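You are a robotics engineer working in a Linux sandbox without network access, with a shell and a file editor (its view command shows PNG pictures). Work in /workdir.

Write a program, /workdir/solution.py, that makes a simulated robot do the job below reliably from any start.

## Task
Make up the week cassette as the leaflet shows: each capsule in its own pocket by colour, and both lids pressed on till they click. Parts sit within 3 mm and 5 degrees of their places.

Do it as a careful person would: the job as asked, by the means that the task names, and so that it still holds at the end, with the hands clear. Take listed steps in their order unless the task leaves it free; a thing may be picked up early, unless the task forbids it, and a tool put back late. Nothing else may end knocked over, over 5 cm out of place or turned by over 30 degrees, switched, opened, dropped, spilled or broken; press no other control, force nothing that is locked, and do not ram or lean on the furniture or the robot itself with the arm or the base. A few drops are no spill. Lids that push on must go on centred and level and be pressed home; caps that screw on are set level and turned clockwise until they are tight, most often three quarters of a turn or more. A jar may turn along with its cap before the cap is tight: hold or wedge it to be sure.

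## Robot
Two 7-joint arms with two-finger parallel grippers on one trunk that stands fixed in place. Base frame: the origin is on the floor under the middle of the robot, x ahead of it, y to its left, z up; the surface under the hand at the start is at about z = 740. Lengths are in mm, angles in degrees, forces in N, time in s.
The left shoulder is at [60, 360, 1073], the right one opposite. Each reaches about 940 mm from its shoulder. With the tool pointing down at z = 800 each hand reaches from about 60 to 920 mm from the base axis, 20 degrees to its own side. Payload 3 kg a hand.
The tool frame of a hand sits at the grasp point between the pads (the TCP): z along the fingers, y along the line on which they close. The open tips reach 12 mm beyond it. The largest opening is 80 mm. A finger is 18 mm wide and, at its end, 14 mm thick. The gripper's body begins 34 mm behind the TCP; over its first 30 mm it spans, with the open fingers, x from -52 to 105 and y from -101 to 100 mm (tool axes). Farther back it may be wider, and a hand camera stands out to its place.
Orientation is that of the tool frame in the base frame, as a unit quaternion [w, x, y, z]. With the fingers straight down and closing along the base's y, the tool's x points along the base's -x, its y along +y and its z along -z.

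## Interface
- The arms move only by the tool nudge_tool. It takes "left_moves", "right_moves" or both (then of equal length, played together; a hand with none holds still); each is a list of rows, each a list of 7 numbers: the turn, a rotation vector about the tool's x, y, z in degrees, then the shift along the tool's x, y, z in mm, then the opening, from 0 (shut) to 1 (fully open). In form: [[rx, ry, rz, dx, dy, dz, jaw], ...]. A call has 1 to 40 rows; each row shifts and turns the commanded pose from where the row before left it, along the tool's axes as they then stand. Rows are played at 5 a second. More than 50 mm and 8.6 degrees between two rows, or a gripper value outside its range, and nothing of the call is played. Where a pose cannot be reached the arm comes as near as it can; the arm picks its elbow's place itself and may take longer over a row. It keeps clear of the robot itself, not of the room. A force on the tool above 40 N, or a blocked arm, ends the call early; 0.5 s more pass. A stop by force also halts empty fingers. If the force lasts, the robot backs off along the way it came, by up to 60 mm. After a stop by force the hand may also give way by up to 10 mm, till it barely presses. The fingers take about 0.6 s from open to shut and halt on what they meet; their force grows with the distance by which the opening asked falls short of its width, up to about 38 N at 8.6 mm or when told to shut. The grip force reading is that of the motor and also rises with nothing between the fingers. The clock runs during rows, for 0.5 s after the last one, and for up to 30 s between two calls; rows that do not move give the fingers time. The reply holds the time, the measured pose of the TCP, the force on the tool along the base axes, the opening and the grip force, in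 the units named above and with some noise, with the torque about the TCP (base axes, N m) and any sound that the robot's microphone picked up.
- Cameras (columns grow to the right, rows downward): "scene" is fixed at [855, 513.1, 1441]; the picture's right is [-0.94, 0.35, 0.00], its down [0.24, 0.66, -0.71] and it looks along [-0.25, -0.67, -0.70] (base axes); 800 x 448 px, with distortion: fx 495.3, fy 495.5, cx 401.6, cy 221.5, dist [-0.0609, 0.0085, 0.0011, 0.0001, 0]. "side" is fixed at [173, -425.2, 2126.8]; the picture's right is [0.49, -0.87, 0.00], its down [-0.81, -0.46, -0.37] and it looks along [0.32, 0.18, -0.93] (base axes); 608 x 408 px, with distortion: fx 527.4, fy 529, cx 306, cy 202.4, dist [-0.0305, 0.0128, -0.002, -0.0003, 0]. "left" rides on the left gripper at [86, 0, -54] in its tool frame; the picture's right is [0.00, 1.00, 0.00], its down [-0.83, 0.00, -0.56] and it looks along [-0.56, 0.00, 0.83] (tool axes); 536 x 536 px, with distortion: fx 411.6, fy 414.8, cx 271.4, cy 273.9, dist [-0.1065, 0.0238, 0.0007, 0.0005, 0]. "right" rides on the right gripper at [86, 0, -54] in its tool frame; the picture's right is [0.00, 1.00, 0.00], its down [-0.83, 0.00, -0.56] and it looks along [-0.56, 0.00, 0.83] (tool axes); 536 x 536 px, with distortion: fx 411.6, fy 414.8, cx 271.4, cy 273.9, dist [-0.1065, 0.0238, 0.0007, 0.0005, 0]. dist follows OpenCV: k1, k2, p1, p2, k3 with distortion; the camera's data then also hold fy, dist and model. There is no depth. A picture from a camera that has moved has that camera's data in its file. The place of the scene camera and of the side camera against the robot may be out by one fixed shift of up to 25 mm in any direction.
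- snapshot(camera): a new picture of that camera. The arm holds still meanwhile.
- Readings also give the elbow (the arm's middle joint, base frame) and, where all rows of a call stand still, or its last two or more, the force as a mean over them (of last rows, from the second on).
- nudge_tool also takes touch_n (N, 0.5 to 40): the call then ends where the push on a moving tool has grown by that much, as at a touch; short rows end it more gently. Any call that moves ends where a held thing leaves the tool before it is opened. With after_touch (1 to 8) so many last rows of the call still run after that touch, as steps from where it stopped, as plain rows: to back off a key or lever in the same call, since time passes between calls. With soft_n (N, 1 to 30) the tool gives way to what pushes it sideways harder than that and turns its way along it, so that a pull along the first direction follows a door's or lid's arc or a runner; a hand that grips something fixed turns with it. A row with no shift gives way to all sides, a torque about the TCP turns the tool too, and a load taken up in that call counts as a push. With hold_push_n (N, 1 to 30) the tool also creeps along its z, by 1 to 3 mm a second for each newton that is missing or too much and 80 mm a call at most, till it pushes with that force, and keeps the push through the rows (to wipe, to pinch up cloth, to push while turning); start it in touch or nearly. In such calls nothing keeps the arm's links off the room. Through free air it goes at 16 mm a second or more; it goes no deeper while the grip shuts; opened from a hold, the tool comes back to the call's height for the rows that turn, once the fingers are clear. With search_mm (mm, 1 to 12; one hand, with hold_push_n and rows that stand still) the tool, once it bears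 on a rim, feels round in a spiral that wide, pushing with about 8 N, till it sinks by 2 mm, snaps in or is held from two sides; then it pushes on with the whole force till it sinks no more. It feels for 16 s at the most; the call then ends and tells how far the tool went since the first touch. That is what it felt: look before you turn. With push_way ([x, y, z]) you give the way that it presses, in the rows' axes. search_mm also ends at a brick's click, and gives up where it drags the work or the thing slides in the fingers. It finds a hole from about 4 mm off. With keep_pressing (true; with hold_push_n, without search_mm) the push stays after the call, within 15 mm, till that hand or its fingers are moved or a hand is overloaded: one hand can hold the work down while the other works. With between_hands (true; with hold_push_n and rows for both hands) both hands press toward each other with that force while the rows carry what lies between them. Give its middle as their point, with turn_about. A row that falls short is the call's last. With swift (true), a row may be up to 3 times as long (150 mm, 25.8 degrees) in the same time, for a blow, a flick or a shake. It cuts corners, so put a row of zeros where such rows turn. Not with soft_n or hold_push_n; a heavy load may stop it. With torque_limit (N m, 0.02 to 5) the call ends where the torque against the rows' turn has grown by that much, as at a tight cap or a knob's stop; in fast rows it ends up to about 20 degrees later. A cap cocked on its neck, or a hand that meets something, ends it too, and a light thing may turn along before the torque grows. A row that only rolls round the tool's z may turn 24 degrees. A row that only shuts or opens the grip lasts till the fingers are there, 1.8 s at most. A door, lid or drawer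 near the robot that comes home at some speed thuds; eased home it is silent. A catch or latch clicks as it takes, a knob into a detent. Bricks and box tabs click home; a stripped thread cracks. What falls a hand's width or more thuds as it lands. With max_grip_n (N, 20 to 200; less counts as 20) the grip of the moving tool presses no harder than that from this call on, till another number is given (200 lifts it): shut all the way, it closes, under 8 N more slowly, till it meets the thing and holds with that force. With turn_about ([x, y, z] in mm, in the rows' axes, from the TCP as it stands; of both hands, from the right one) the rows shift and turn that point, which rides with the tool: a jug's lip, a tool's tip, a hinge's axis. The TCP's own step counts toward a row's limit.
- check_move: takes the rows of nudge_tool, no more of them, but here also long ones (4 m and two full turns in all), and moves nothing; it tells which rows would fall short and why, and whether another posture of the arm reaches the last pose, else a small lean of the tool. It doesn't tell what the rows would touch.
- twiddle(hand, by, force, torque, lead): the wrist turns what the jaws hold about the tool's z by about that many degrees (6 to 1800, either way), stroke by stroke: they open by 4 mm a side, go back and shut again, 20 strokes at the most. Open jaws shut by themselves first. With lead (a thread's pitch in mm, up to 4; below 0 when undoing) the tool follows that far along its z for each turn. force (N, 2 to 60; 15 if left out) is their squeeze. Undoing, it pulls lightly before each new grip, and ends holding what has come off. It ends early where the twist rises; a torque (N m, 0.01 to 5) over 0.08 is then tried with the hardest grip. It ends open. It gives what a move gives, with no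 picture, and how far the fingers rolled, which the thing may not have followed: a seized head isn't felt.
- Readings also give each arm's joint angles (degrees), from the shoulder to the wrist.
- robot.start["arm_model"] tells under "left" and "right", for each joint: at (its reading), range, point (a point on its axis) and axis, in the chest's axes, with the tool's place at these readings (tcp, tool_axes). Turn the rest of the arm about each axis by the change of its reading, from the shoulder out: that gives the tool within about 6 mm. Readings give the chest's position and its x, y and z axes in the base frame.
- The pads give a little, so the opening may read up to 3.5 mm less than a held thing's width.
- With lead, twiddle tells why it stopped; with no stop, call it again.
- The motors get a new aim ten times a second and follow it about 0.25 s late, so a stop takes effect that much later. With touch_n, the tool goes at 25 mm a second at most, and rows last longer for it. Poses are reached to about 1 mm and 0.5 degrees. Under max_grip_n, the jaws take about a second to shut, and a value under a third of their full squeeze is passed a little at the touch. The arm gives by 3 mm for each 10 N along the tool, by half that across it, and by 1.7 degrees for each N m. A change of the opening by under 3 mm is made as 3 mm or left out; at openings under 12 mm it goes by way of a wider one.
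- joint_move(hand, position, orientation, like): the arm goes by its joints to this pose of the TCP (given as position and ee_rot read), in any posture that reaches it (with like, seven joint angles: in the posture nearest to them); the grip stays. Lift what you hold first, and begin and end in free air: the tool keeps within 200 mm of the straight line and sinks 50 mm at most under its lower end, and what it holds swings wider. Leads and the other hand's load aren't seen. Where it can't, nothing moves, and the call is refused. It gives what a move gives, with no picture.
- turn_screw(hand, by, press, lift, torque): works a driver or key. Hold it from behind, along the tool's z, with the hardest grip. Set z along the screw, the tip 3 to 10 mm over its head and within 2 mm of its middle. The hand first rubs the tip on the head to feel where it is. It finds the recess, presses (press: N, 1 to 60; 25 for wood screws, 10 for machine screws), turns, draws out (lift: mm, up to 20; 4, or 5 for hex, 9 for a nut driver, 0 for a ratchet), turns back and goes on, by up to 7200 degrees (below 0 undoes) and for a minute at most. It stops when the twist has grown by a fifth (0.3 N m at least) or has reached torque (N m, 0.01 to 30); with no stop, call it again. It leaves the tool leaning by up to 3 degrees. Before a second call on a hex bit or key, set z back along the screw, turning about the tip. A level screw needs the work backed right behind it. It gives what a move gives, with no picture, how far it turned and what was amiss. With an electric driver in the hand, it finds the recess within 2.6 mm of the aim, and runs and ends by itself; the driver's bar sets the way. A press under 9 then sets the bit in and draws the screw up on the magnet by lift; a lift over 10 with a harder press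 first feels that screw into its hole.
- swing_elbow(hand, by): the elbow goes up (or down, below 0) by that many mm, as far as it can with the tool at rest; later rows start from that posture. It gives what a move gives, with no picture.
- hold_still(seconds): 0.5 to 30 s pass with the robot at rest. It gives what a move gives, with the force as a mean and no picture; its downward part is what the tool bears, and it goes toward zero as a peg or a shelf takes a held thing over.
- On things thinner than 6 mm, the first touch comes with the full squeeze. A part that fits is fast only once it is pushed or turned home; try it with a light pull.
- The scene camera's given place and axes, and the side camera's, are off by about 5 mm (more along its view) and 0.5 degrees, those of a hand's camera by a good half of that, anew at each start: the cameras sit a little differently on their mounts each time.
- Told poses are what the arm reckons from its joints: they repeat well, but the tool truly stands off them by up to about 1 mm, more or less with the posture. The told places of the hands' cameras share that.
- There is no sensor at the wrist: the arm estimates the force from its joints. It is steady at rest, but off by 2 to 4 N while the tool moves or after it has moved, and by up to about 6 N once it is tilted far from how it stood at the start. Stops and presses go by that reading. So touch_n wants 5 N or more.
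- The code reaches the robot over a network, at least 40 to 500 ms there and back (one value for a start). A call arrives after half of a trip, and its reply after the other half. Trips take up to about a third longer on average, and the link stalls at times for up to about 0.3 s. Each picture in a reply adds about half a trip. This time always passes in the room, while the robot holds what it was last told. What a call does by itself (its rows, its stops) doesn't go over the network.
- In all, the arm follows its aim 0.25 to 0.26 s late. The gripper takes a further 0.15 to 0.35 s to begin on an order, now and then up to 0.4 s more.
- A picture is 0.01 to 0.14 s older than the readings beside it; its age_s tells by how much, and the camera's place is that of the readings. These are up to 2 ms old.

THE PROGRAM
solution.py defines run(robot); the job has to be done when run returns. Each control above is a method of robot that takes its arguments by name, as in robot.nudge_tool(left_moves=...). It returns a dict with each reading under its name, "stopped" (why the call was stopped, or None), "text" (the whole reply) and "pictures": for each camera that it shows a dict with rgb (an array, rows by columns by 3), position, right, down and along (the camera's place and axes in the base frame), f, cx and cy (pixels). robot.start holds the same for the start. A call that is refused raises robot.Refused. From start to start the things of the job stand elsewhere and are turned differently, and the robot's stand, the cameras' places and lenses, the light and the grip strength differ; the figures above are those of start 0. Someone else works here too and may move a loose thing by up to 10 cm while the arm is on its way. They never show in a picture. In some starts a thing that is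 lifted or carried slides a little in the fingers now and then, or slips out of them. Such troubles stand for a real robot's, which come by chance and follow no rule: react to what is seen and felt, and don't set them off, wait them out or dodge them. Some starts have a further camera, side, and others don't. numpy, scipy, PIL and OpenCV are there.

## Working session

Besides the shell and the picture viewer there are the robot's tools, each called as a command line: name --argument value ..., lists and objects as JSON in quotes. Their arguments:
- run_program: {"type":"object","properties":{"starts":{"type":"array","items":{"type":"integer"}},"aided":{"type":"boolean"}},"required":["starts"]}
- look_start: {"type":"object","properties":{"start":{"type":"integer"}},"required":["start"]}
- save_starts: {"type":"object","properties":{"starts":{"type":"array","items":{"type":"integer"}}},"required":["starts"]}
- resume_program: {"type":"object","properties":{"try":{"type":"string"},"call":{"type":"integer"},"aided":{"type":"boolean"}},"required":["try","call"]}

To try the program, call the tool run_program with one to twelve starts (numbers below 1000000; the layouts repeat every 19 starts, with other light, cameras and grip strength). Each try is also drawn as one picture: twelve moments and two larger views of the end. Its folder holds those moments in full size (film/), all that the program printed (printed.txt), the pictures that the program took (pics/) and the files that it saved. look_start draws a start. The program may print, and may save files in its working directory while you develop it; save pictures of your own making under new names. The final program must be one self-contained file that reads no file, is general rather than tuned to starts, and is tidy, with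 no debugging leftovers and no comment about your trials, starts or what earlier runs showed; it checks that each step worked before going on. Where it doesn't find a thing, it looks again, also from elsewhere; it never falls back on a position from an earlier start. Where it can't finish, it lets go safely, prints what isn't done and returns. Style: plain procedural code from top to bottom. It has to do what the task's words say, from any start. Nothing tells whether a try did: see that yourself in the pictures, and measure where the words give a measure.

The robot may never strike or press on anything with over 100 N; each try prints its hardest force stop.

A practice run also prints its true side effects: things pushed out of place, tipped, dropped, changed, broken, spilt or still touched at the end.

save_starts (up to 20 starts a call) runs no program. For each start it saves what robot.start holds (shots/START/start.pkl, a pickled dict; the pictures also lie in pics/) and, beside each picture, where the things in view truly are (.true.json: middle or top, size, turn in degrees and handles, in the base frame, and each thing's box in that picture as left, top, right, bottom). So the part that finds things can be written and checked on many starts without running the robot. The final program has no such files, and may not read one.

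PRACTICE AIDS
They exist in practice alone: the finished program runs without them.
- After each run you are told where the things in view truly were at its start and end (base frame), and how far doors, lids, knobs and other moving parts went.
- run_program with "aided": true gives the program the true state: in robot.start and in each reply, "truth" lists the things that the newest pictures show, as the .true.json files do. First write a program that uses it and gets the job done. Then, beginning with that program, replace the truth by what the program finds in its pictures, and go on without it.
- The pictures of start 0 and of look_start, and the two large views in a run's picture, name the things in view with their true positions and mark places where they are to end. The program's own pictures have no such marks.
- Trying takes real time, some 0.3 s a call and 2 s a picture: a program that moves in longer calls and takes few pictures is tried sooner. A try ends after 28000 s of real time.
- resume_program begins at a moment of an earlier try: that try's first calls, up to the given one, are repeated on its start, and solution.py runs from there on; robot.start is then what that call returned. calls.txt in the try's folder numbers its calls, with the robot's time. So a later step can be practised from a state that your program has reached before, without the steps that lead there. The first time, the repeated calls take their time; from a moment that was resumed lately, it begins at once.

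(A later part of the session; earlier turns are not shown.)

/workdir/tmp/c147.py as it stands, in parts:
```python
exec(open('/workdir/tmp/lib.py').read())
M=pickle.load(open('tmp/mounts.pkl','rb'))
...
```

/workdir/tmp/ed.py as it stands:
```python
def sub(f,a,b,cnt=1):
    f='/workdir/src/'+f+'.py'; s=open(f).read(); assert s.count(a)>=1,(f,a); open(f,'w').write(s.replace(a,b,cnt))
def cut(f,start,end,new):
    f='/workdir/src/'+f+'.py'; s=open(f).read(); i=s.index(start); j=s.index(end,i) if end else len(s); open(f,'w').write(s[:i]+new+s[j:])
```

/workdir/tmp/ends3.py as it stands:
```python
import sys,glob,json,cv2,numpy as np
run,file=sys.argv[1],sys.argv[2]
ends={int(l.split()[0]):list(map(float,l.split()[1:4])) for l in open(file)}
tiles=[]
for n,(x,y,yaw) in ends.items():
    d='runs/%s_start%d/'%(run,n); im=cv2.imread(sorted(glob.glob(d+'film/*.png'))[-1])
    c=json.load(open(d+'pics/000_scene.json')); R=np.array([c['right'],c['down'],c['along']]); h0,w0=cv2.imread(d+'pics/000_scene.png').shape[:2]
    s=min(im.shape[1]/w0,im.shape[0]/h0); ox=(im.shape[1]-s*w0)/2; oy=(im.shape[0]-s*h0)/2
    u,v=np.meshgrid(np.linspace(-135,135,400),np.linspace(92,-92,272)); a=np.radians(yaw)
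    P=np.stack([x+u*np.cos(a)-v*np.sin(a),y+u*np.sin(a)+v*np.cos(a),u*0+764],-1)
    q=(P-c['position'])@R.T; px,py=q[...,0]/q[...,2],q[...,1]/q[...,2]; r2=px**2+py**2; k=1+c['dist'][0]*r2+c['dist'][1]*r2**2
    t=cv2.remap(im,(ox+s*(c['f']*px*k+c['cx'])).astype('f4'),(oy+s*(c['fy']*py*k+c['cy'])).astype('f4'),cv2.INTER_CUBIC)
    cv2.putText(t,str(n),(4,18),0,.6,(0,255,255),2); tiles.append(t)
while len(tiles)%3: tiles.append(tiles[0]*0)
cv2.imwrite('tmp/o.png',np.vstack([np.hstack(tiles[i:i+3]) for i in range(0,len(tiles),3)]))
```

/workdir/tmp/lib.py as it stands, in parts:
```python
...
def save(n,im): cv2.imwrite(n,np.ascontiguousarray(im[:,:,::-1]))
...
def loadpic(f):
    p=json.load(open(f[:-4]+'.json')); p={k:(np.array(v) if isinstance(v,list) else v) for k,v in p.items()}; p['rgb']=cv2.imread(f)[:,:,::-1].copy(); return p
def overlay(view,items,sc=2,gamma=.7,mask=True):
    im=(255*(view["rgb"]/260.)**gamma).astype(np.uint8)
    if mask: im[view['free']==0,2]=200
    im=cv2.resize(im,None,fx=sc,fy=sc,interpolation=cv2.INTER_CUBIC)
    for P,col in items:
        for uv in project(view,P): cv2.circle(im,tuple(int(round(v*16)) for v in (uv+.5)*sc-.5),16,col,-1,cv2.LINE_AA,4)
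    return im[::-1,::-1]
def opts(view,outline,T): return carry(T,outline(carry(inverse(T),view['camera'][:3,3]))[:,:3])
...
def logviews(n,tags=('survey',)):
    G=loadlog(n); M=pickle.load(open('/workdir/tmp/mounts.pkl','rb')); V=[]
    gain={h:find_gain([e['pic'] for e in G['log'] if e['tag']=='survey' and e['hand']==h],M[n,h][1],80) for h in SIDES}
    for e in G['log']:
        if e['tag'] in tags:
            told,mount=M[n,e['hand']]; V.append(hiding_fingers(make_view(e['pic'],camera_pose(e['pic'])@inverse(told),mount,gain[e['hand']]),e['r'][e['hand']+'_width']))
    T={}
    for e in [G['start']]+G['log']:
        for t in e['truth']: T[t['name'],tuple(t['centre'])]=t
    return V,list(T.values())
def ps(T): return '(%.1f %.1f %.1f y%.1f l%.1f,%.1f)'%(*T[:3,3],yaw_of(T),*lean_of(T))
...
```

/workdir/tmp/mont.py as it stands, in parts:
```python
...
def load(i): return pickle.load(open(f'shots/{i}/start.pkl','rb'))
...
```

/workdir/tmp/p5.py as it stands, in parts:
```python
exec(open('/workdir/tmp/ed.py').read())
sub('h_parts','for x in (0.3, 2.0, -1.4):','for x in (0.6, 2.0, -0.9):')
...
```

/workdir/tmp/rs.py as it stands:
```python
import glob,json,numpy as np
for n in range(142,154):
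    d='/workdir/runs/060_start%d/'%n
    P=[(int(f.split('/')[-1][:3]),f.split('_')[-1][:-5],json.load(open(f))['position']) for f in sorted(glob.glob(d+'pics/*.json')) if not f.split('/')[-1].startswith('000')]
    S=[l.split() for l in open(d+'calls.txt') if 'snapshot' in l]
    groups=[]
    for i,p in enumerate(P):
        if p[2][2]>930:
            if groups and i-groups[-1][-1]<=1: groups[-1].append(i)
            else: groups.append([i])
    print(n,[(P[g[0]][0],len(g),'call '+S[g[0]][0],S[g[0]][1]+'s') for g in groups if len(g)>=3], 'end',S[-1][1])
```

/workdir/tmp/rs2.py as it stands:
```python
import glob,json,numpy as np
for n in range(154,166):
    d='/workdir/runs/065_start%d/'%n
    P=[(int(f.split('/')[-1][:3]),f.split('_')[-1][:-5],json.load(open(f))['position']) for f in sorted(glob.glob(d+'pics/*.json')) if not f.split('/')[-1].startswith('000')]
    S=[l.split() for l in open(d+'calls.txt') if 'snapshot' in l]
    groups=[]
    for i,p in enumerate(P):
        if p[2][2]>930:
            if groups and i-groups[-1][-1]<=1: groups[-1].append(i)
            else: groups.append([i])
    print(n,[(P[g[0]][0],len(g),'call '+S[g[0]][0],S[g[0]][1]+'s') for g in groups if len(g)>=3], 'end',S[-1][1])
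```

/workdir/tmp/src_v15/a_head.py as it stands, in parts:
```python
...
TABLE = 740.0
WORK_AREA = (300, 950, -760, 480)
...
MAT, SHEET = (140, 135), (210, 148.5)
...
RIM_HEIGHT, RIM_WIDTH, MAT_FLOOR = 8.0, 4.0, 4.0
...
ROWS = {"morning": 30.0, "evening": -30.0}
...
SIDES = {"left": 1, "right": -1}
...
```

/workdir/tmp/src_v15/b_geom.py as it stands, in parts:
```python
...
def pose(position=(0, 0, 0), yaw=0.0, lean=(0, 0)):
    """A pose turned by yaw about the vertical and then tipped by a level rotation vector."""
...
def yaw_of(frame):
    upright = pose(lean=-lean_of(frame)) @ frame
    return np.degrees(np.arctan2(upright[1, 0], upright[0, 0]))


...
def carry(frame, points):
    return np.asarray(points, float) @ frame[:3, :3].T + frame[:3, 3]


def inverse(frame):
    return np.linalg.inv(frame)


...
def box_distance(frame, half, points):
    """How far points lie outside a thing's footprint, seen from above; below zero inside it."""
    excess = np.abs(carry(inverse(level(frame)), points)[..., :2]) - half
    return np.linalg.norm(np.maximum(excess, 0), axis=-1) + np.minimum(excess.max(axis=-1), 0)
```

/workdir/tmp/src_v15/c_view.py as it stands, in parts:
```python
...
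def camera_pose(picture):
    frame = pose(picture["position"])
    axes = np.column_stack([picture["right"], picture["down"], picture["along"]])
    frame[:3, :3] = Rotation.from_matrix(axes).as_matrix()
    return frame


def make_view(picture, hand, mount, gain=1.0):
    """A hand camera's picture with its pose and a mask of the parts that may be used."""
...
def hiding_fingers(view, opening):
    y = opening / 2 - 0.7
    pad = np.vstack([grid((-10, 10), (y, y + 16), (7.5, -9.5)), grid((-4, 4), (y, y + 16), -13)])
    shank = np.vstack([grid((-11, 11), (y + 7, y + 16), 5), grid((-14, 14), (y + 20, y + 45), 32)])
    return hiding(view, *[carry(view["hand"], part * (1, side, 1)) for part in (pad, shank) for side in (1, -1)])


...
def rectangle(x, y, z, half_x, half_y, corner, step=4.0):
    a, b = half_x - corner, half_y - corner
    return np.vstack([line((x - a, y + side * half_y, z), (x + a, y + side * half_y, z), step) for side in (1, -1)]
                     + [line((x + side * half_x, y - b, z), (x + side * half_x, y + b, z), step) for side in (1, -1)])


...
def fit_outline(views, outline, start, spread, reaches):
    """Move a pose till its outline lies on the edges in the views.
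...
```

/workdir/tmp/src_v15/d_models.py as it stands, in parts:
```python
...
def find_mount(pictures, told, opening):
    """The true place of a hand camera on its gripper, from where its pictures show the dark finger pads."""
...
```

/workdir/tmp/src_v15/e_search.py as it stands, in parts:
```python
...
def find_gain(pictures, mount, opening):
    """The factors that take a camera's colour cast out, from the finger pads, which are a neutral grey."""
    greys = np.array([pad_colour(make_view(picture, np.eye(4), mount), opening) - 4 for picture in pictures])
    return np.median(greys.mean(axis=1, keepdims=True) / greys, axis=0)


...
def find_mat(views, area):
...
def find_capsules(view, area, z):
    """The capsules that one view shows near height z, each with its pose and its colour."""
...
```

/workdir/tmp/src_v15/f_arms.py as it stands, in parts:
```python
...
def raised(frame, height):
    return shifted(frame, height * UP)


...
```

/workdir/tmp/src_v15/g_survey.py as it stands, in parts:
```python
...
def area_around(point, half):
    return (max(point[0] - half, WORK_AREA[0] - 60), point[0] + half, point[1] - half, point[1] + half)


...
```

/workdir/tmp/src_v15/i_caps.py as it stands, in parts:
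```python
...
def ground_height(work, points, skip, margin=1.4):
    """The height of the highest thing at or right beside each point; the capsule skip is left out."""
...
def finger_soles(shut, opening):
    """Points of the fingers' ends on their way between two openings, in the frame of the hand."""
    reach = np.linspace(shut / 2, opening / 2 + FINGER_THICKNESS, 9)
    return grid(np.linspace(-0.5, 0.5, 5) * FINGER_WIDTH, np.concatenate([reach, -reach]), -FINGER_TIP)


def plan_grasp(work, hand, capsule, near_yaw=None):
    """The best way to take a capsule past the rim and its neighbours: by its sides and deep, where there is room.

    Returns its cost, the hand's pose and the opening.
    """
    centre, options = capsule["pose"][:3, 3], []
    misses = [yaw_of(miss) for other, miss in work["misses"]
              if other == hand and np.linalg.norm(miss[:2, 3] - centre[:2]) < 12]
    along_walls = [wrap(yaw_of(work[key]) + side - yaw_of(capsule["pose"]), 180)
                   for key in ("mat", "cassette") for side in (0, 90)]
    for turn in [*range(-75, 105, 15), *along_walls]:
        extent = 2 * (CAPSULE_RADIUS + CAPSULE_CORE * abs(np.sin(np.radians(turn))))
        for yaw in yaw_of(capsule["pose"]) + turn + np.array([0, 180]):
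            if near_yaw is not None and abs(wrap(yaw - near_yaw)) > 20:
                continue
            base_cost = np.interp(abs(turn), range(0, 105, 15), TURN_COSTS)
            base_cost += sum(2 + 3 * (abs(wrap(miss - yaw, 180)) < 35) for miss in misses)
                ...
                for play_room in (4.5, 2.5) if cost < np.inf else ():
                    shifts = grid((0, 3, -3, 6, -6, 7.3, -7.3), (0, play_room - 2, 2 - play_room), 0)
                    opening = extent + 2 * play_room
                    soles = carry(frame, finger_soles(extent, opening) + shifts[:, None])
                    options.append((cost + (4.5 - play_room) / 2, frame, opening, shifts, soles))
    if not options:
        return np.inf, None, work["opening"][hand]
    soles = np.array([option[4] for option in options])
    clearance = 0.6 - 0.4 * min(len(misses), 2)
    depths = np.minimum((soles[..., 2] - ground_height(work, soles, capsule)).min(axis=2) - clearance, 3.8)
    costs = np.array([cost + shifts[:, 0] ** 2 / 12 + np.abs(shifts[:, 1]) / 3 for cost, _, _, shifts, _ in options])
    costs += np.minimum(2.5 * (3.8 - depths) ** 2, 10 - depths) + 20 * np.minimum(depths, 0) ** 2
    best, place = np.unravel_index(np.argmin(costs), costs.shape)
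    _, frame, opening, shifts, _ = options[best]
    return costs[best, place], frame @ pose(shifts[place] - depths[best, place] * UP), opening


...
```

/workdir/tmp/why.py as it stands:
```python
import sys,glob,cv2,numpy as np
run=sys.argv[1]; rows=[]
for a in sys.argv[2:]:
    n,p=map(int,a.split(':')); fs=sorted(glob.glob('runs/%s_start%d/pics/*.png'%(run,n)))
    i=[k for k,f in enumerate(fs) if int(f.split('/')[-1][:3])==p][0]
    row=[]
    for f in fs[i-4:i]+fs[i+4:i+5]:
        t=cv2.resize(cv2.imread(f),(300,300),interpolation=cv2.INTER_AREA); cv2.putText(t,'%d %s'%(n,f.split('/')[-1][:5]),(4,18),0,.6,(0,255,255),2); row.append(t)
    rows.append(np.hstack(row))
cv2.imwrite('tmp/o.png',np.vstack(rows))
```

```bash
cd /workdir; cmp solution.py tmp/final_v15.py && cmp solution.py runs/065_start165/solution.py && echo "solution.py is the tested v15"
cat > tmp/end065.txt <<'EOF'
154 681 -155 -65 706 -140 -65 652 -165 -65 698 -123 24 653 -169 -156 717 -163 -155 688 -103 25 681 -82 -155 635 -129 -155 725 -184 -154 683 -228 25 735 -203 24 644 -149 -155 706 -143 -155 663 -188 25 672 -208 -155
155 643 -180 -100 674 -182 -100 614 -171 -100 669 -207 -9 672 -184 -11 677 -164 169 680 -142 169 684 -121 -10 622 -132 -10 664 -230 170 609 -196 -10 662 -251 -10 603 -240 169 614 -176 170 616 -153 170 605 -219 170
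156 657 -113 163 653 -142 163 670 -86 163 712 -162 71 650 -140 -108 672 -146 73 667 -84 -107 624 -72 -107 708 -97 -107 587 -122 -107 604 -66 73 607 -127 -106 729 -103 73 692 -154 -107 646 -78 -109 630 -134 73
157 695 -39 2 691 -9 2 692 -69 2 673 -9 -89 694 -9 92 740 -67 93 652 -11 -88 717 -6 91 762 -7 -88 740 -5 -88 718 -69 93 653 -70 92 629 -73 -88 696 -68 -87 674 -70 -88 629 -12 -87
158 664 -184 -152 682 -209 -151 652 -156 -152 698 -199 119 678 -211 -61 737 -181 -61 717 -189 120 659 -222 -61 689 -137 118 639 -232 118 630 -170 -61 620 -243 -62 591 -189 -62 648 -159 -62 706 -126 119 610 -179 119
159 676 -113 159 669 -143 159 690 -87 159 644 -133 71 665 -142 -111 645 -69 73 706 -158 70 726 -165 66 625 -126 -110 726 -102 69 665 -77 73 602 -119 -113 624 -62 -111 686 -86 68 707 -92 -113 684 -150 70
160 601 -214 177 604 -245 177 607 -185 177 622 -244 87 602 -184 -93 665 -249 -94 644 -248 85 579 -243 86 557 -244 87 534 -242 -95 536 -180 86 646 -187 -93 580 -183 -94 600 -246 -93 624 -187 86 558 -182 87
161 617 -265 -92 647 -263 -92 587 -261 -91 648 -200 179 646 -268 -2 647 -289 -2 649 -223 -2 586 -309 179 645 -332 -2 645 -311 179 586 -332 179 587 -222 -1 585 -287 -1 588 -265 -3 588 -200 177 648 -245 0
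162 610 -146 -180 615 -177 -180 614 -116 -180 589 -177 -89 611 -117 -90 676 -176 89 610 -178 -90 567 -115 90 566 -178 -89 545 -176 91 631 -115 -90 655 -115 -90 589 -115 -91 655 -177 -90 544 -116 88 633 -177 91
163 694 -202 -102 725 -205 -102 666 -192 -102 737 -144 -13 723 -209 168 655 -239 -13 734 -166 -12 730 -187 167 709 -273 168 674 -153 -13 650 -261 -12 715 -252 168 659 -218 -12 664 -196 -12 668 -175 -13 720 -230 169
164 621 -257 13 611 -229 13 625 -287 13 671 -277 -77 614 -227 103 592 -234 102 571 -237 103 550 -243 -77 678 -214 103 658 -219 -76 692 -272 -77 585 -298 -76 650 -281 105 627 -285 102 607 -292 -77 636 -224 -77
165 608 -149 -31 621 -122 -31 589 -174 -31 568 -91 -120 593 -176 -121 606 -112 -119 625 -124 -121 631 -199 59 661 -147 -121 554 -153 -120 612 -187 56 681 -159 -121 536 -143 -119 586 -103 -121 575 -165 59 642 -137 60
EOF
python3 tmp/jd.py < tmp/end065.txt
python3 tmp/ends3.py 065 tmp/end065.txt
sed 's/range(142,154)/range(154,166)/; s/060_start/065_start/' tmp/rs.py > tmp/rs2.py; python3 tmp/rs2.py
```

```text
solution.py is the tested v15
154 strips 1.4 mm 0 deg | capsules worst 2.5 (to strip 2.2) mm, 1 deg max |dx| 1.0 |dy| 2.4 wrong [] pockets 13
155 strips 1.1 mm 0 deg | capsules worst 1.7 (to strip 2.3) mm, 1 deg max |dx| 1.6 |dy| 1.3 wrong [] pockets 13
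156 strips 1.3 mm 0 deg | capsules worst 3.5 (to strip 2.2) mm, 2 deg max |dx| 2.3 |dy| 2.8 wrong [] pockets 13
157 strips 1.1 mm 0 deg | capsules worst 3.2 (to strip 2.5) mm, 1 deg max |dx| 2.2 |dy| 2.4 wrong [] pockets 13
158 strips 1.5 mm 1 deg | capsules worst 2.4 (to strip 2.2) mm, 2 deg max |dx| 2.4 |dy| 1.7 wrong [] pockets 13
159 strips 0.8 mm 0 deg | capsules worst 2.3 (to strip 2.0) mm, 4 deg max |dx| 1.3 |dy| 2.1 wrong [] pockets 13
160 strips 1.0 mm 0 deg | capsules worst 2.8 (to strip 1.9) mm, 2 deg max |dx| 1.6 |dy| 2.3 wrong [] pockets 13
161 strips 1.1 mm 1 deg | capsules worst 2.5 (to strip 1.6) mm, 2 deg max |dx| 2.1 |dy| 1.5 wrong [] pockets 13
162 strips 1.4 mm 0 deg | capsules worst 2.0 (to strip 1.4) mm, 2 deg max |dx| 1.0 |dy| 2.0 wrong [] pockets 13
163 strips 1.1 mm 0 deg | capsules worst 2.1 (to strip 1.8) mm, 1 deg max |dx| 1.0 |dy| 2.1 wrong [] pockets 13
164 strips 1.2 mm 0 deg | capsules worst 1.9 (to strip 2.2) mm, 2 deg max |dx| 1.1 |dy| 1.9 wrong [] pockets 13
165 strips 1.4 mm 0 deg | capsules worst 2.4 (to strip 2.1) mm, 3 deg max |dx| 2.0 |dy| 2.2 wrong [] pockets 13
154 [(5, 11, 'call 4', '5.2s')] end 773.3
155 [(4, 11, 'call 4', '4.7s'), (87, 9, 'call 72', '141.5s'), (283, 9, 'call 250', '461.9s')] end 1070.2
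156 [(5, 11, 'call 4', '7.5s')] end 907.6
157 [(5, 11, 'call 4', '5.8s')] end 774.4
158 [(5, 11, 'call 4', '5.5s')] end 825.9
159 [(5, 11, 'call 4', '6.6s'), (144, 9, 'call 118', '241.9s'), (445, 9, 'call 399', '765.8s'), (496, 9, 'call 448', '863.7s'), (546, 9, 'call 496', '961.0s'), (596, 9, 'call 544', '1055.2s'), (646, 9, 'call 592', '1154.3s'), (808, 9, 'call 750', '1449.0s')] end 1566.2
160 [(5, 11, 'call 4', '6.3s')] end 866.4
161 [(5, 11, 'call 4', '6.1s'), (53, 9, 'call 42', '97.0s'), (102, 9, 'call 83', '195.4s'), (358, 9, 'call 318', '665.8s')] end 1279.1
162 [(5, 11, 'call 4', '6.4s')] end 823.3
163 [(5, 11, 'call 4', '5.7s'), (538, 9, 'call 488', '929.0s')] end 1067.8
164 [(5, 11, 'call 4', '5.2s')] end 771.2
165 [(5, 11, 'call 4', '5.2s')] end 724.1
```

View /workdir/tmp/o.png

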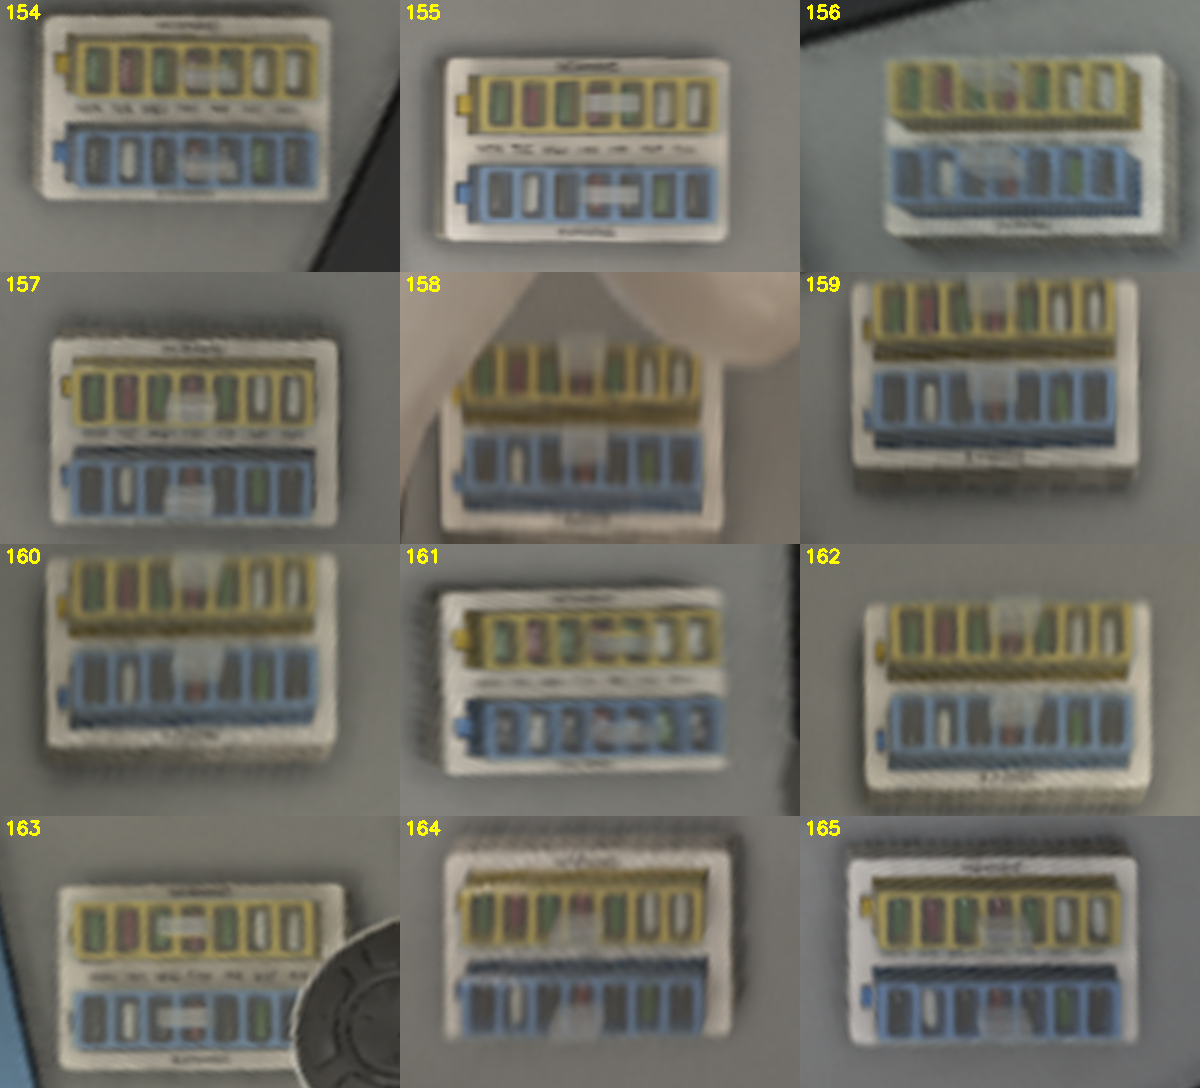

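```bash
cd /workdir; sed -i 's/(300,300)/(250,250)/' tmp/why.py; python3 tmp/why.py 065 159:144 159:445 159:496 159:546 159:596 159:646 159:808; cp tmp/o.png tmp/o1.png; python3 tmp/why.py 065 155:87 155:283 161:53 161:102 161:358 163:538; cp tmp/o.png tmp/o2.png; sed -n '136,200p' src/i_caps.py
```

```text
        return None
    touched = lower(work, hand, hand_pose(work, hand)[2, 3] - grasp[2, 3], 5)
    if not touched and 0.4 < hand_pose(work, hand)[2, 3] - grasp[2, 3] < 1.6:
        lower(work, hand, hand_pose(work, hand)[2, 3] - grasp[2, 3], 5)
    held = inverse(hand_pose(work, hand)) @ capsule["pose"]
    LOG('  held', PS(held), end=' ')  #DBG
    if hand_pose(work, hand)[2, 3] > grasp[2, 3] + 1.5:
        LOG('STOPPED HIGH')  #DBG
        return None
    set_fingers(work, hand, 0)
    LOG(grip_width(work, hand))  #DBG
    lifted = holds_capsule(work, hand) and rise(work, hand, max(TABLE + 55, grasp[2, 3] + 20))
    if not lifted or not holds_capsule(work, hand):
        set_fingers(work, hand, opening)
        return None
    forget(work, capsule)
    yaw = 0.0 if grip_width(work, hand) < 13 else wrap(yaw_of(held), 180)
    return pose((held[0, 3], 0, held[2, 3]), yaw, lean_of(held))


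def holds_capsule(work, hand):
    return work["opening"][hand] == 0 and 6.5 < grip_width(work, hand) < 27


def let_go(work, hand):
    set_fingers(work, hand, grip_width(work, hand) + 9)


def free_place(work, hand, half):
    """The nearest flat and free place of that half size that both arms reach with ease."""
    spots = grid(np.arange(430, 700, 10), np.arange(-120, 200, 10), 0)
    around = ground_height(work, spots[:, None] + grid(*[np.arange(-size, size + 1, 4) for size in half], 0), None, 3.0)
    reach = np.maximum(*[np.linalg.norm((spots - shoulder)[:, :2], axis=1) for shoulder in work["shoulder"].values()])
    costs = np.linalg.norm((spots - hand_pose(work, hand)[:3, 3])[:, :2], axis=1) + 10 * np.maximum(reach - 735, 0)
    best = np.argmin(costs + 1e4 * (np.ptp(around, axis=1) > 0) + 1e4 * (around[:, 0] > TABLE + MAT_FLOOR))
    return pose(spots[best] + around[best, 0] * UP)


def lay_down(work, hand, held, colour):
    """Lay the held capsule on a free place.  Tells whether it got there."""
    place = free_place(work, hand, (32, 32))
    _, goal = plan_release(work, hand, held, place, np.arange(-20, 21, 10))
    goal = raised(goal, max(0.9, place[2, 3] + CAPSULE_RADIUS + 0.2 - (goal @ held)[2, 3]))
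    move(work, hand, *way_round(work, hand, raised(goal, TABLE + 55 - goal[2, 3])), raised(goal, 13))
    arrived = holds_capsule(work, hand)
    if arrived:
        lower(work, hand, hand_pose(work, hand)[2, 3] - goal[2, 3], 5)
        frame = hand_pose(work, hand) @ held
        work["capsules"].append({"pose": pose((*frame[:2, 3], place[2, 3] + CAPSULE_RADIUS), yaw_of(frame)),
                                 "colour": colour})
    let_go(work, hand)
    rise(work, hand, TABLE + 70)
    return arrived


def way_round(work, hand, goal):
    """The shortest way to a pose that keeps a capsule from passing over the cassette, as far as that can be done."""
    x, y, z = carry(inverse(work["cassette"]), goal[:3, 3])
    end, side = np.add(CASSETTE, 16) * (1, np.sign(y))
    detours = [[], [(x, side)]]
    for sign in (1, -1):
        detours += [[(sign * end, side)], [(sign * end, side), (x, side)], [(sign * end, -side), (sign * end, side)],
                    [(sign * end, -side), (sign * end, side), (x, side)]]
    options = []
    for detour in detours:
```

View /workdir/tmp/o1.png

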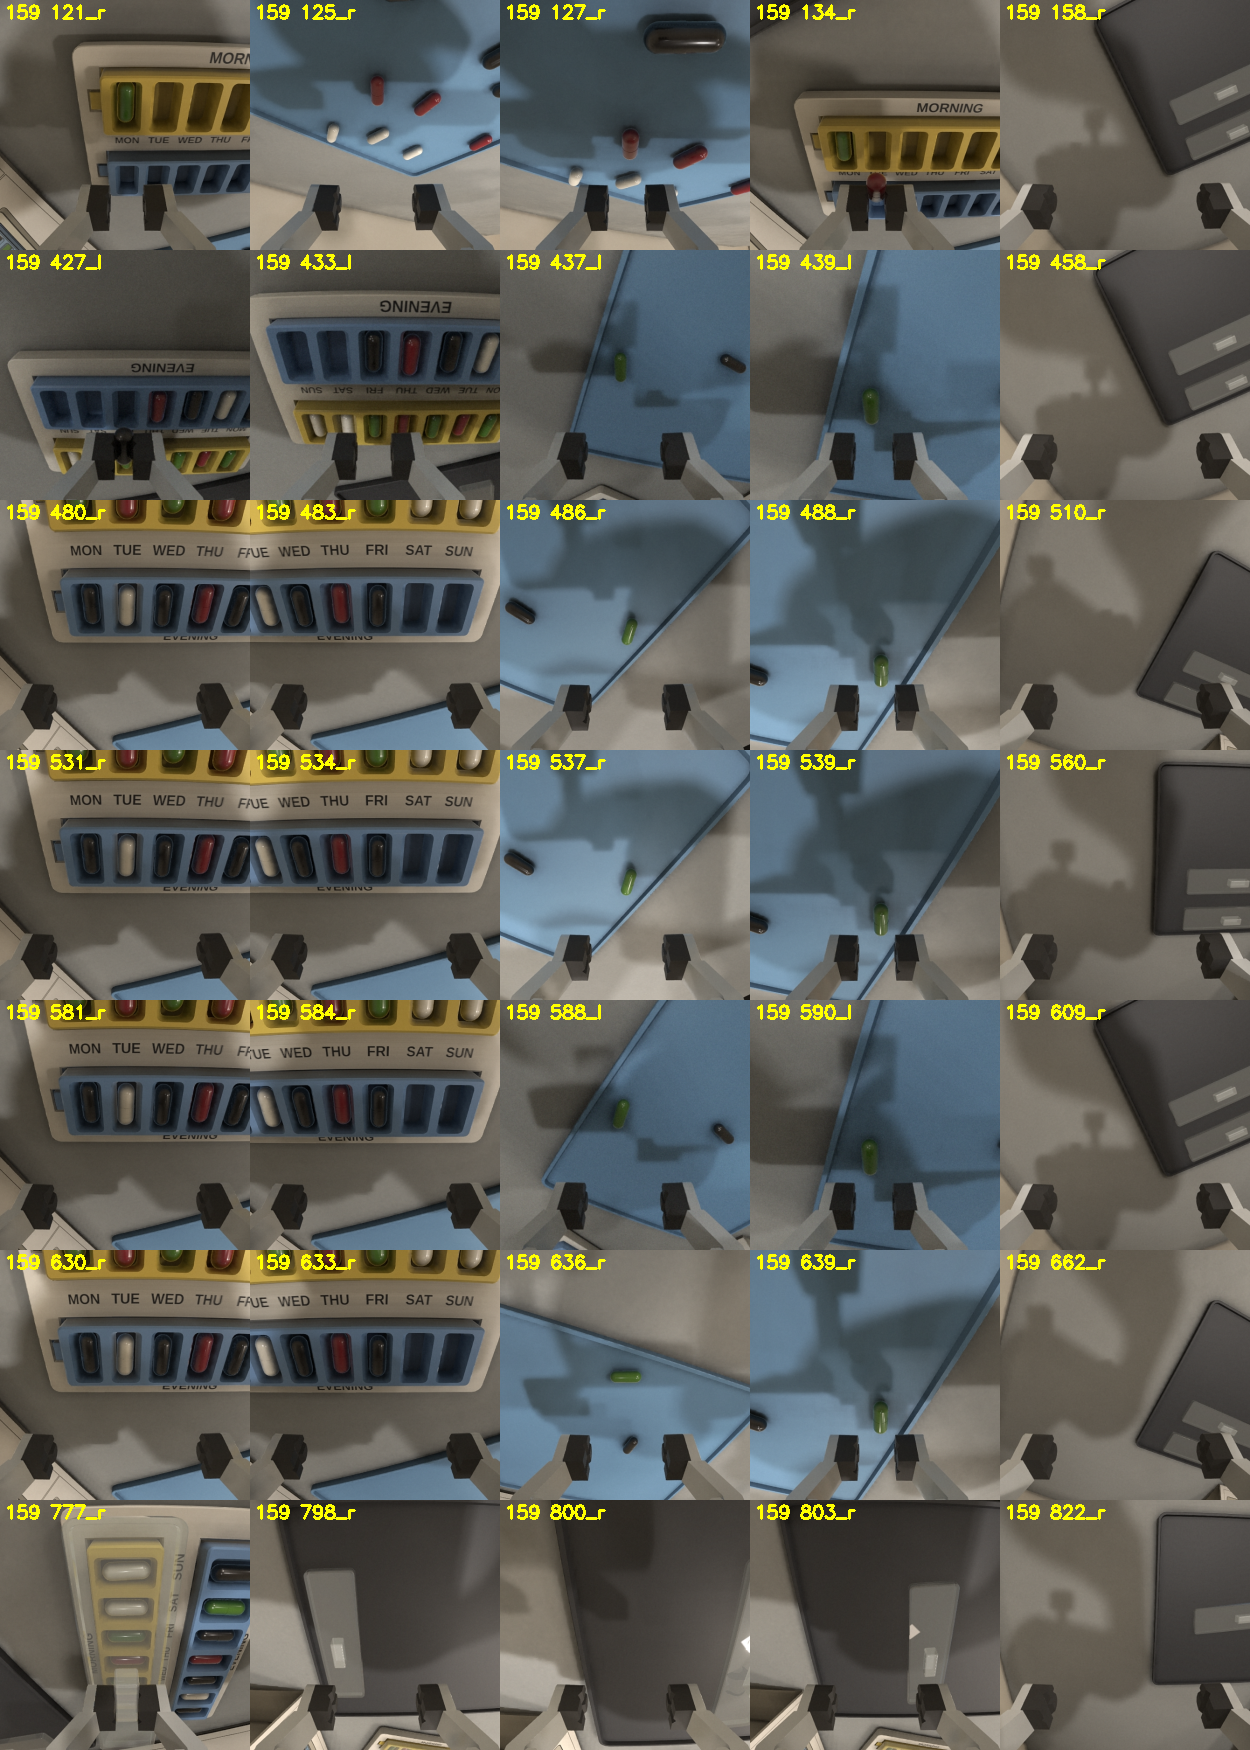

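View /workdir/tmp/o2.png

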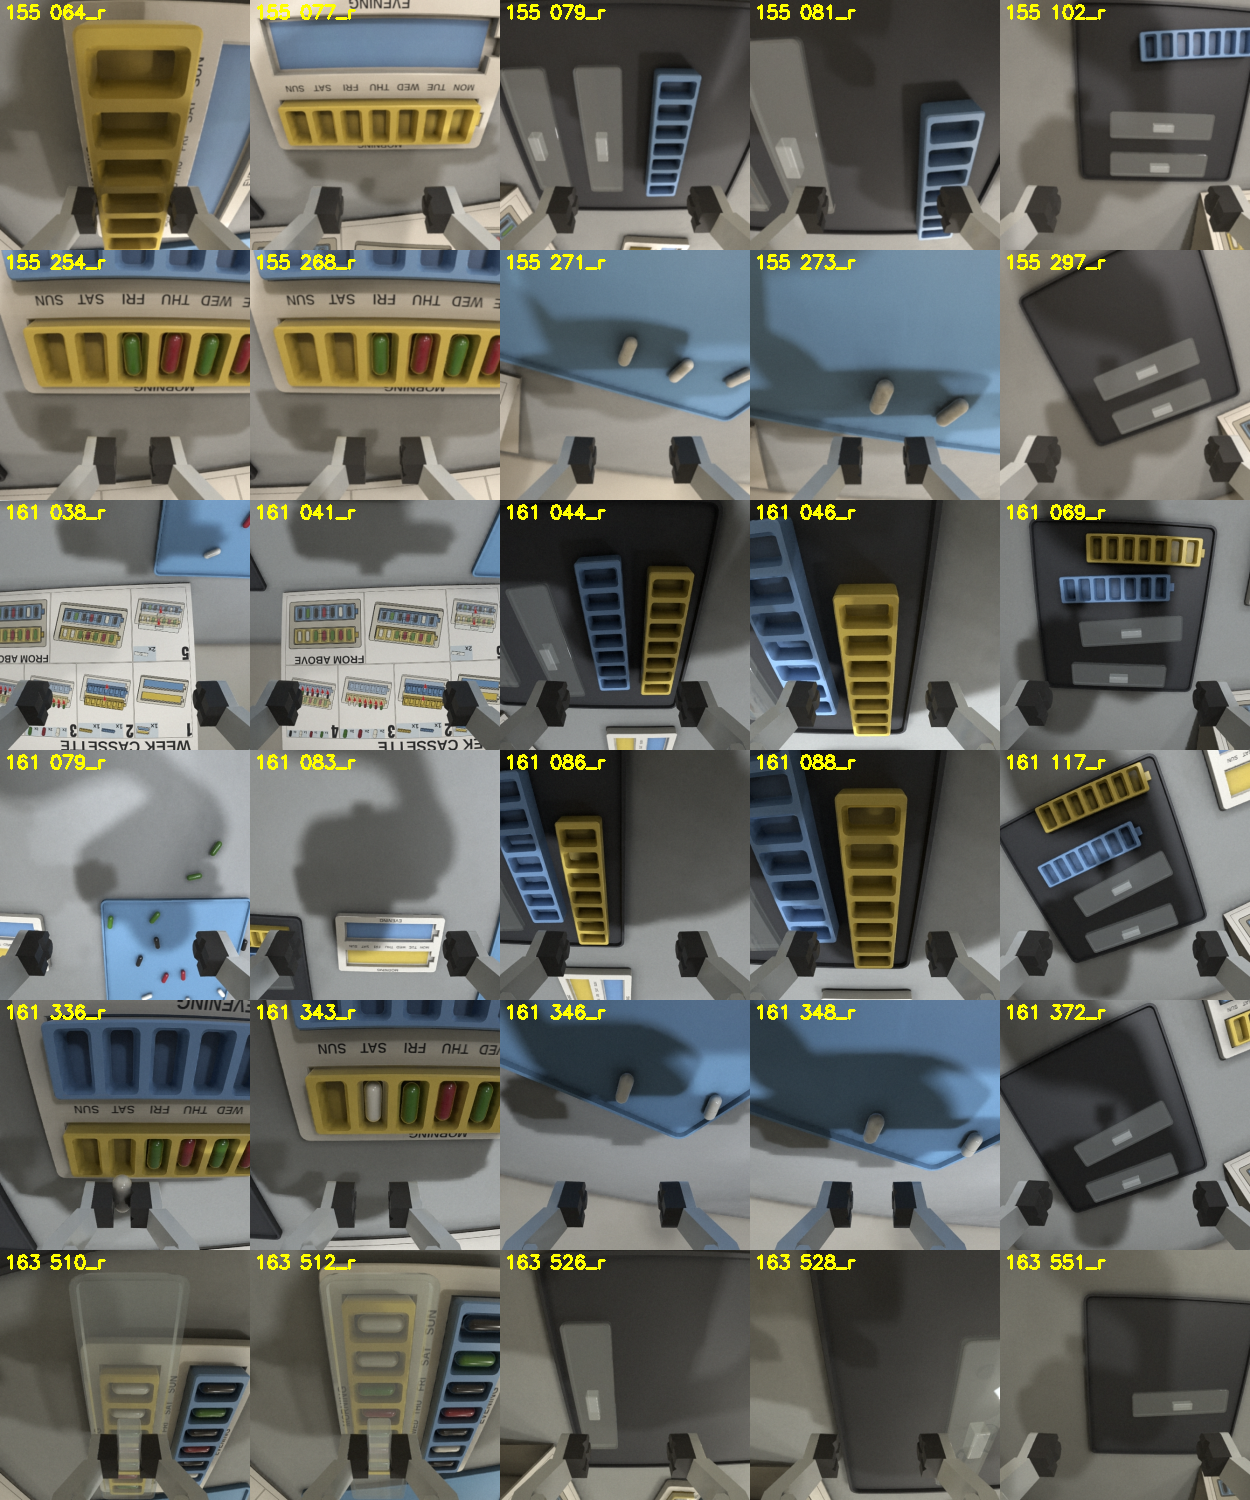

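```bash
cd /workdir
sed -n '390,400p;440,449p' runs/065_start159/calls.txt | tr '\n' ';'; echo; sed -n '/^def hue_only/,/^def judge_capsule/p' src/e_search.py; sed -n '/^def note_parts/,/^def floor_under/p' src/g_survey.py; sed -n '/^def mat_outline/,/^def [a-z]/p' src/d_models.py
cat > tmp/c159.py <<'EOF'
exec(open('/workdir/tmp/lib.py').read())
M=pickle.load(open('tmp/mounts.pkl','rb'))
d='runs/065_start159/pics/'; fs=sorted(glob.glob(d+'*.png'))
num=lambda f:int(f.split('/')[-1][:3])
V={}
for h in SIDES:
    told=M[0,h][0]; P=[loadpic(f) for f in fs if 0<num(f)<30 and h in f][:3 if h=='left' else 6]
    mount,sh=find_mount(P,told,80); gain=find_gain(P,mount,80); print(h,round(sh,2),(mount-told)[:3,3])
    for f in fs:
        if h in f and num(f)>0:
            if num(f)<30 or 143<num(f)<175 or 436<num(f)<720:
                p=loadpic(f); V[num(f)]=hiding_fingers(make_view(p,camera_pose(p)@inverse(told),mount,gain),80)
K=sorted(V); mats={}
for first in (5,144,445,496,546,596,646):
    S=[V[k] for k in K[K.index(first):K.index(first)+9]]
    mats[first]=find_mat(S,WORK_AREA); print(first,ps(mats[first]))
tiles=[]
for a,b,m in ((437,439,144),(486,488,445),(588,590,546)):
    v=V[a]; eye=v['camera'][:3,3]; mid=eye+v['camera'][:3,2]*(TABLE-eye[2])/v['camera'][2,2]
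    c=[x for x in find_capsules(v,area_around(mid,90),TABLE+8.7) if x['colour']=='green'][0]
    T,sh,_=fit_outline([V[a],V[b]],capsule_outline,c['pose'],(3,3,1,.01,3,8),(3,1.5,1)); mat=mats[m]
    print(a,ps(T),round(sh,2),'from mat edge',box_distance(mat,MAT,T[:3,3]).round(1))
    H=V[b]['hand']; H=raised(H,-24)
    im=overlay(V[b],[(carry(mat,rectangle(0,0,0,*MAT,10,2.)[:,:3]),(255,255,0)),(carry(mat,rectangle(0,0,0,*np.subtract(MAT,4),6,2.)[:,:3]),(255,128,0)),(opts(V[b],capsule_outline,T),(255,0,0)),(carry(H,finger_soles(10,16)),(255,255,255))],sc=1,mask=False)
    tiles.append(im[::-1,::-1])
save('tmp/o.png',np.hstack(tiles))
EOF
python3 tmp/c159.py; rm -f log.txt
```

```text
390 753.8 s nudge_tool;391 754.1 s snapshot;392 756.5 s nudge_tool;393 756.9 s snapshot;394 758.3 s nudge_tool;395 760.1 s nudge_tool;396 761.9 s nudge_tool;397 764.5 s nudge_tool;398 765.5 s nudge_tool;399 765.8 s snapshot;400 768.3 s nudge_tool;440 846.2 s snapshot;441 847.6 s nudge_tool;442 848.7 s nudge_tool;443 851.0 s nudge_tool;444 853.6 s nudge_tool;445 858.9 s nudge_tool;446 862.4 s nudge_tool;447 863.4 s nudge_tool;448 863.7 s snapshot;449 866.4 s nudge_tool;
def hue_only(views):
    """The views with their shading taken out."""
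    return [dict(view, rgb=100 * view["rgb"] / view["rgb"].mean(axis=2, keepdims=True)) for view in views]


def find_mat(views, area):
    views = hue_only(views)
    for guess in search(views, mat_outline, TABLE + RIM_HEIGHT, area, 2.0, 1.5, 0.3, 0.1)[:1]:
        frame, share, _ = fit_outline(views, mat_outline, guess, (5, 5, 0.1, 0.02, 0.02, 2), (8, 4, 2))
        if share > 0.3:
            return frame
    return None


def judge_capsule(view, frame):
def note_parts(work, views):
    """Take note of the cassette, the mat and the loose strips and lids that these views show."""
    found = {"cassette": find_cassette(views, WORK_AREA, work["seated"]), "mat": find_mat(views, WORK_AREA)}
    work.update({key: frame for key, frame in found.items() if frame is not None})
    if work["cassette"] is None:
        return
    for name in [name for name in ROWS if name not in work["seated"]]:
        for finder in (find_strip, find_tipped_strip):
            strip = finder(views, WORK_AREA, name)
            if strip is not None:
                work["strips"][name] = strip
                break
    work["lids"] = []
    lids = [lid for _, lid in loose_lids(work, views, WORK_AREA)]
    needed = len(ROWS) - len(work["closed"])
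    work["lids"], work["doubts"] = lids[:needed], lids[needed:]
    LOG('parts', PS(work["cassette"]), 'mat', PS(work["mat"]), *[k[0] + PS(s) for k, s in work["strips"].items()], *map(PS, work["lids"]))  #DBG


def floor_under(work, point):
def mat_outline(eye):
    return silhouette(eye, MAT, 16, RIM_HEIGHT, 5.0)


def capsule_outline(eye):
left 1.0 [2.03 0.62 0.61]
right 1.0 [-1.03 -0.37  0.28]
5 (668.6 195.9 748.0 y4.0 l-0.0,0.0)
144 (668.3 196.2 748.1 y4.0 l-0.0,0.0)
445 (668.5 196.1 748.1 y4.0 l-0.0,-0.0)
496 (669.3 195.2 748.1 y4.0 l0.0,0.0)
546 (668.8 195.9 748.1 y3.9 l-0.0,0.0)
596 (668.5 196.0 748.2 y4.0 l-0.0,-0.0)
646 (669.5 195.2 748.2 y4.1 l-0.0,0.0)
437 (555.1 177.6 749.4 y112.8 l0.1,0.0) 0.99 from mat edge -25.8
486 (555.4 180.0 748.8 y113.8 l0.9,0.4) 1.0 from mat edge -26.1
588 (555.0 178.0 749.8 y112.2 l0.5,0.2) 0.96 from mat edge -25.2
```

View /workdir/tmp/o.png

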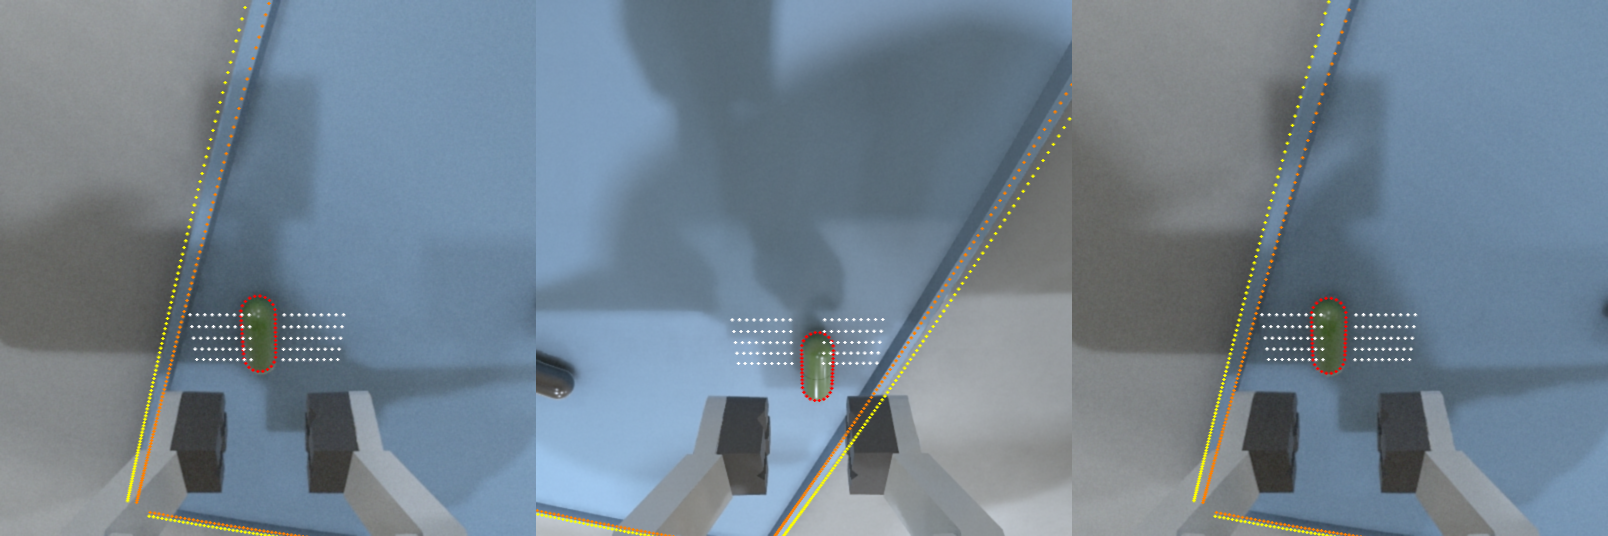

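```bash
cd /workdir; cat > tmp/p159.py <<'EOF'
exec(open('/workdir/tmp/lib.py').read())
cap={'pose':pose((555.2,178.5,748.7),113),'colour':'green'}
work=dict(mat=pose((668.5,196.1,748),4),cassette=pose((676,-114,754),159),sheet=None,seated=set(ROWS),lids=[],strips={},capsules=[cap],misses=[],closed=set(),opening=dict(left=40,right=40),shoulder={h:np.array([60.,360.*SIDES[h],1073.]) for h in SIDES})
for k in range(5):
    plans={h:plan_grasp(work,h,cap) for h in SIDES}; h=min(plans,key=lambda h:plans[h][0]); c,g,o=plans[h]
    s=carry(g,finger_soles(10,o)); room=-(box_distance(work['mat'],MAT,s)+RIM_WIDTH).max()
    print(k,h,'cost %.1f'%c,ps(inverse(cap['pose'])@g),'open %.1f room to rim %.1f lowest sole %.1f'%(o,room,s[:,2].min()))
    work['misses'].append((h,pose(cap['pose'][:3,3],yaw_of(g))))
EOF
echo before; python3 tmp/p159.py
python3 - <<'EOF'
exec(open('/workdir/tmp/ed.py').read())
sub('i_caps','''    Returns its cost, the hand's pose and the opening.
    """
    centre, options = capsule["pose"][:3, 3], []
    misses = [yaw_of(miss) for other, miss in work["misses"]
              if other == hand and np.linalg.norm(miss[:2, 3] - centre[:2]) < 12]
''','''    After a miss it favours other turns and keeps another margin.  Returns its cost, the hand's pose and the opening.
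    """
    centre, options = capsule["pose"][:3, 3], []
    tries = [(other, yaw_of(miss)) for other, miss in work["misses"] if np.linalg.norm(miss[:2, 3] - centre[:2]) < 12]
    misses = [yaw for other, yaw in tries if other == hand]
''')
sub('i_caps','''    clearance = 0.6 - 0.4 * min(len(misses), 2)
    depths = np.minimum((soles[..., 2] - ground_height(work, soles, capsule)).min(axis=2) - clearance, 3.8)
''','''    clearance, margin = 0.6 - 0.4 * min(len(misses), 2), 1.4 + len(tries) % 3
    depths = np.minimum((soles[..., 2] - ground_height(work, soles, capsule, margin)).min(axis=2) - clearance, 3.8)
''')
EOF
echo after; python3 tmp/p159.py; rm -f log.txt
```

```text
before
0 left cost 5.3 (-7.3 -2.5 8.6 y180.0 l0.0,0.0) open 18.4 room to rim 1.6 lowest sole 744.9
1 right cost 5.4 (-7.3 -2.5 8.6 y-0.0 l0.0,0.0) open 18.4 room to rim 1.6 lowest sole 744.9
2 left cost 10.3 (-7.3 -2.5 8.6 y180.0 l0.0,0.0) open 18.4 room to rim 1.6 lowest sole 744.9
3 right cost 10.4 (-7.3 -2.5 8.6 y-0.0 l0.0,0.0) open 18.4 room to rim 1.6 lowest sole 744.9
4 left cost 15.3 (-7.3 -2.5 8.6 y180.0 l0.0,0.0) open 18.4 room to rim 1.6 lowest sole 744.9
after
0 left cost 5.3 (-7.3 -2.5 8.6 y180.0 l0.0,0.0) open 18.4 room to rim 1.6 lowest sole 744.9
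1 right cost 6.6 (-3.9 -5.2 8.6 y30.0 l0.0,0.0) open 26.3 room to rim 3.3 lowest sole 744.9
2 right cost 12.2 (0.0 0.0 11.9 y-15.0 l0.0,0.0) open 22.5 room to rim -4.1 lowest sole 748.2
3 left cost 10.3 (-7.3 -2.5 8.6 y180.0 l0.0,0.0) open 18.4 room to rim 1.6 lowest sole 744.9
4 right cost 13.6 (-3.9 -5.2 8.6 y30.0 l0.0,0.0) open 26.3 room to rim 3.3 lowest sole 744.9
```

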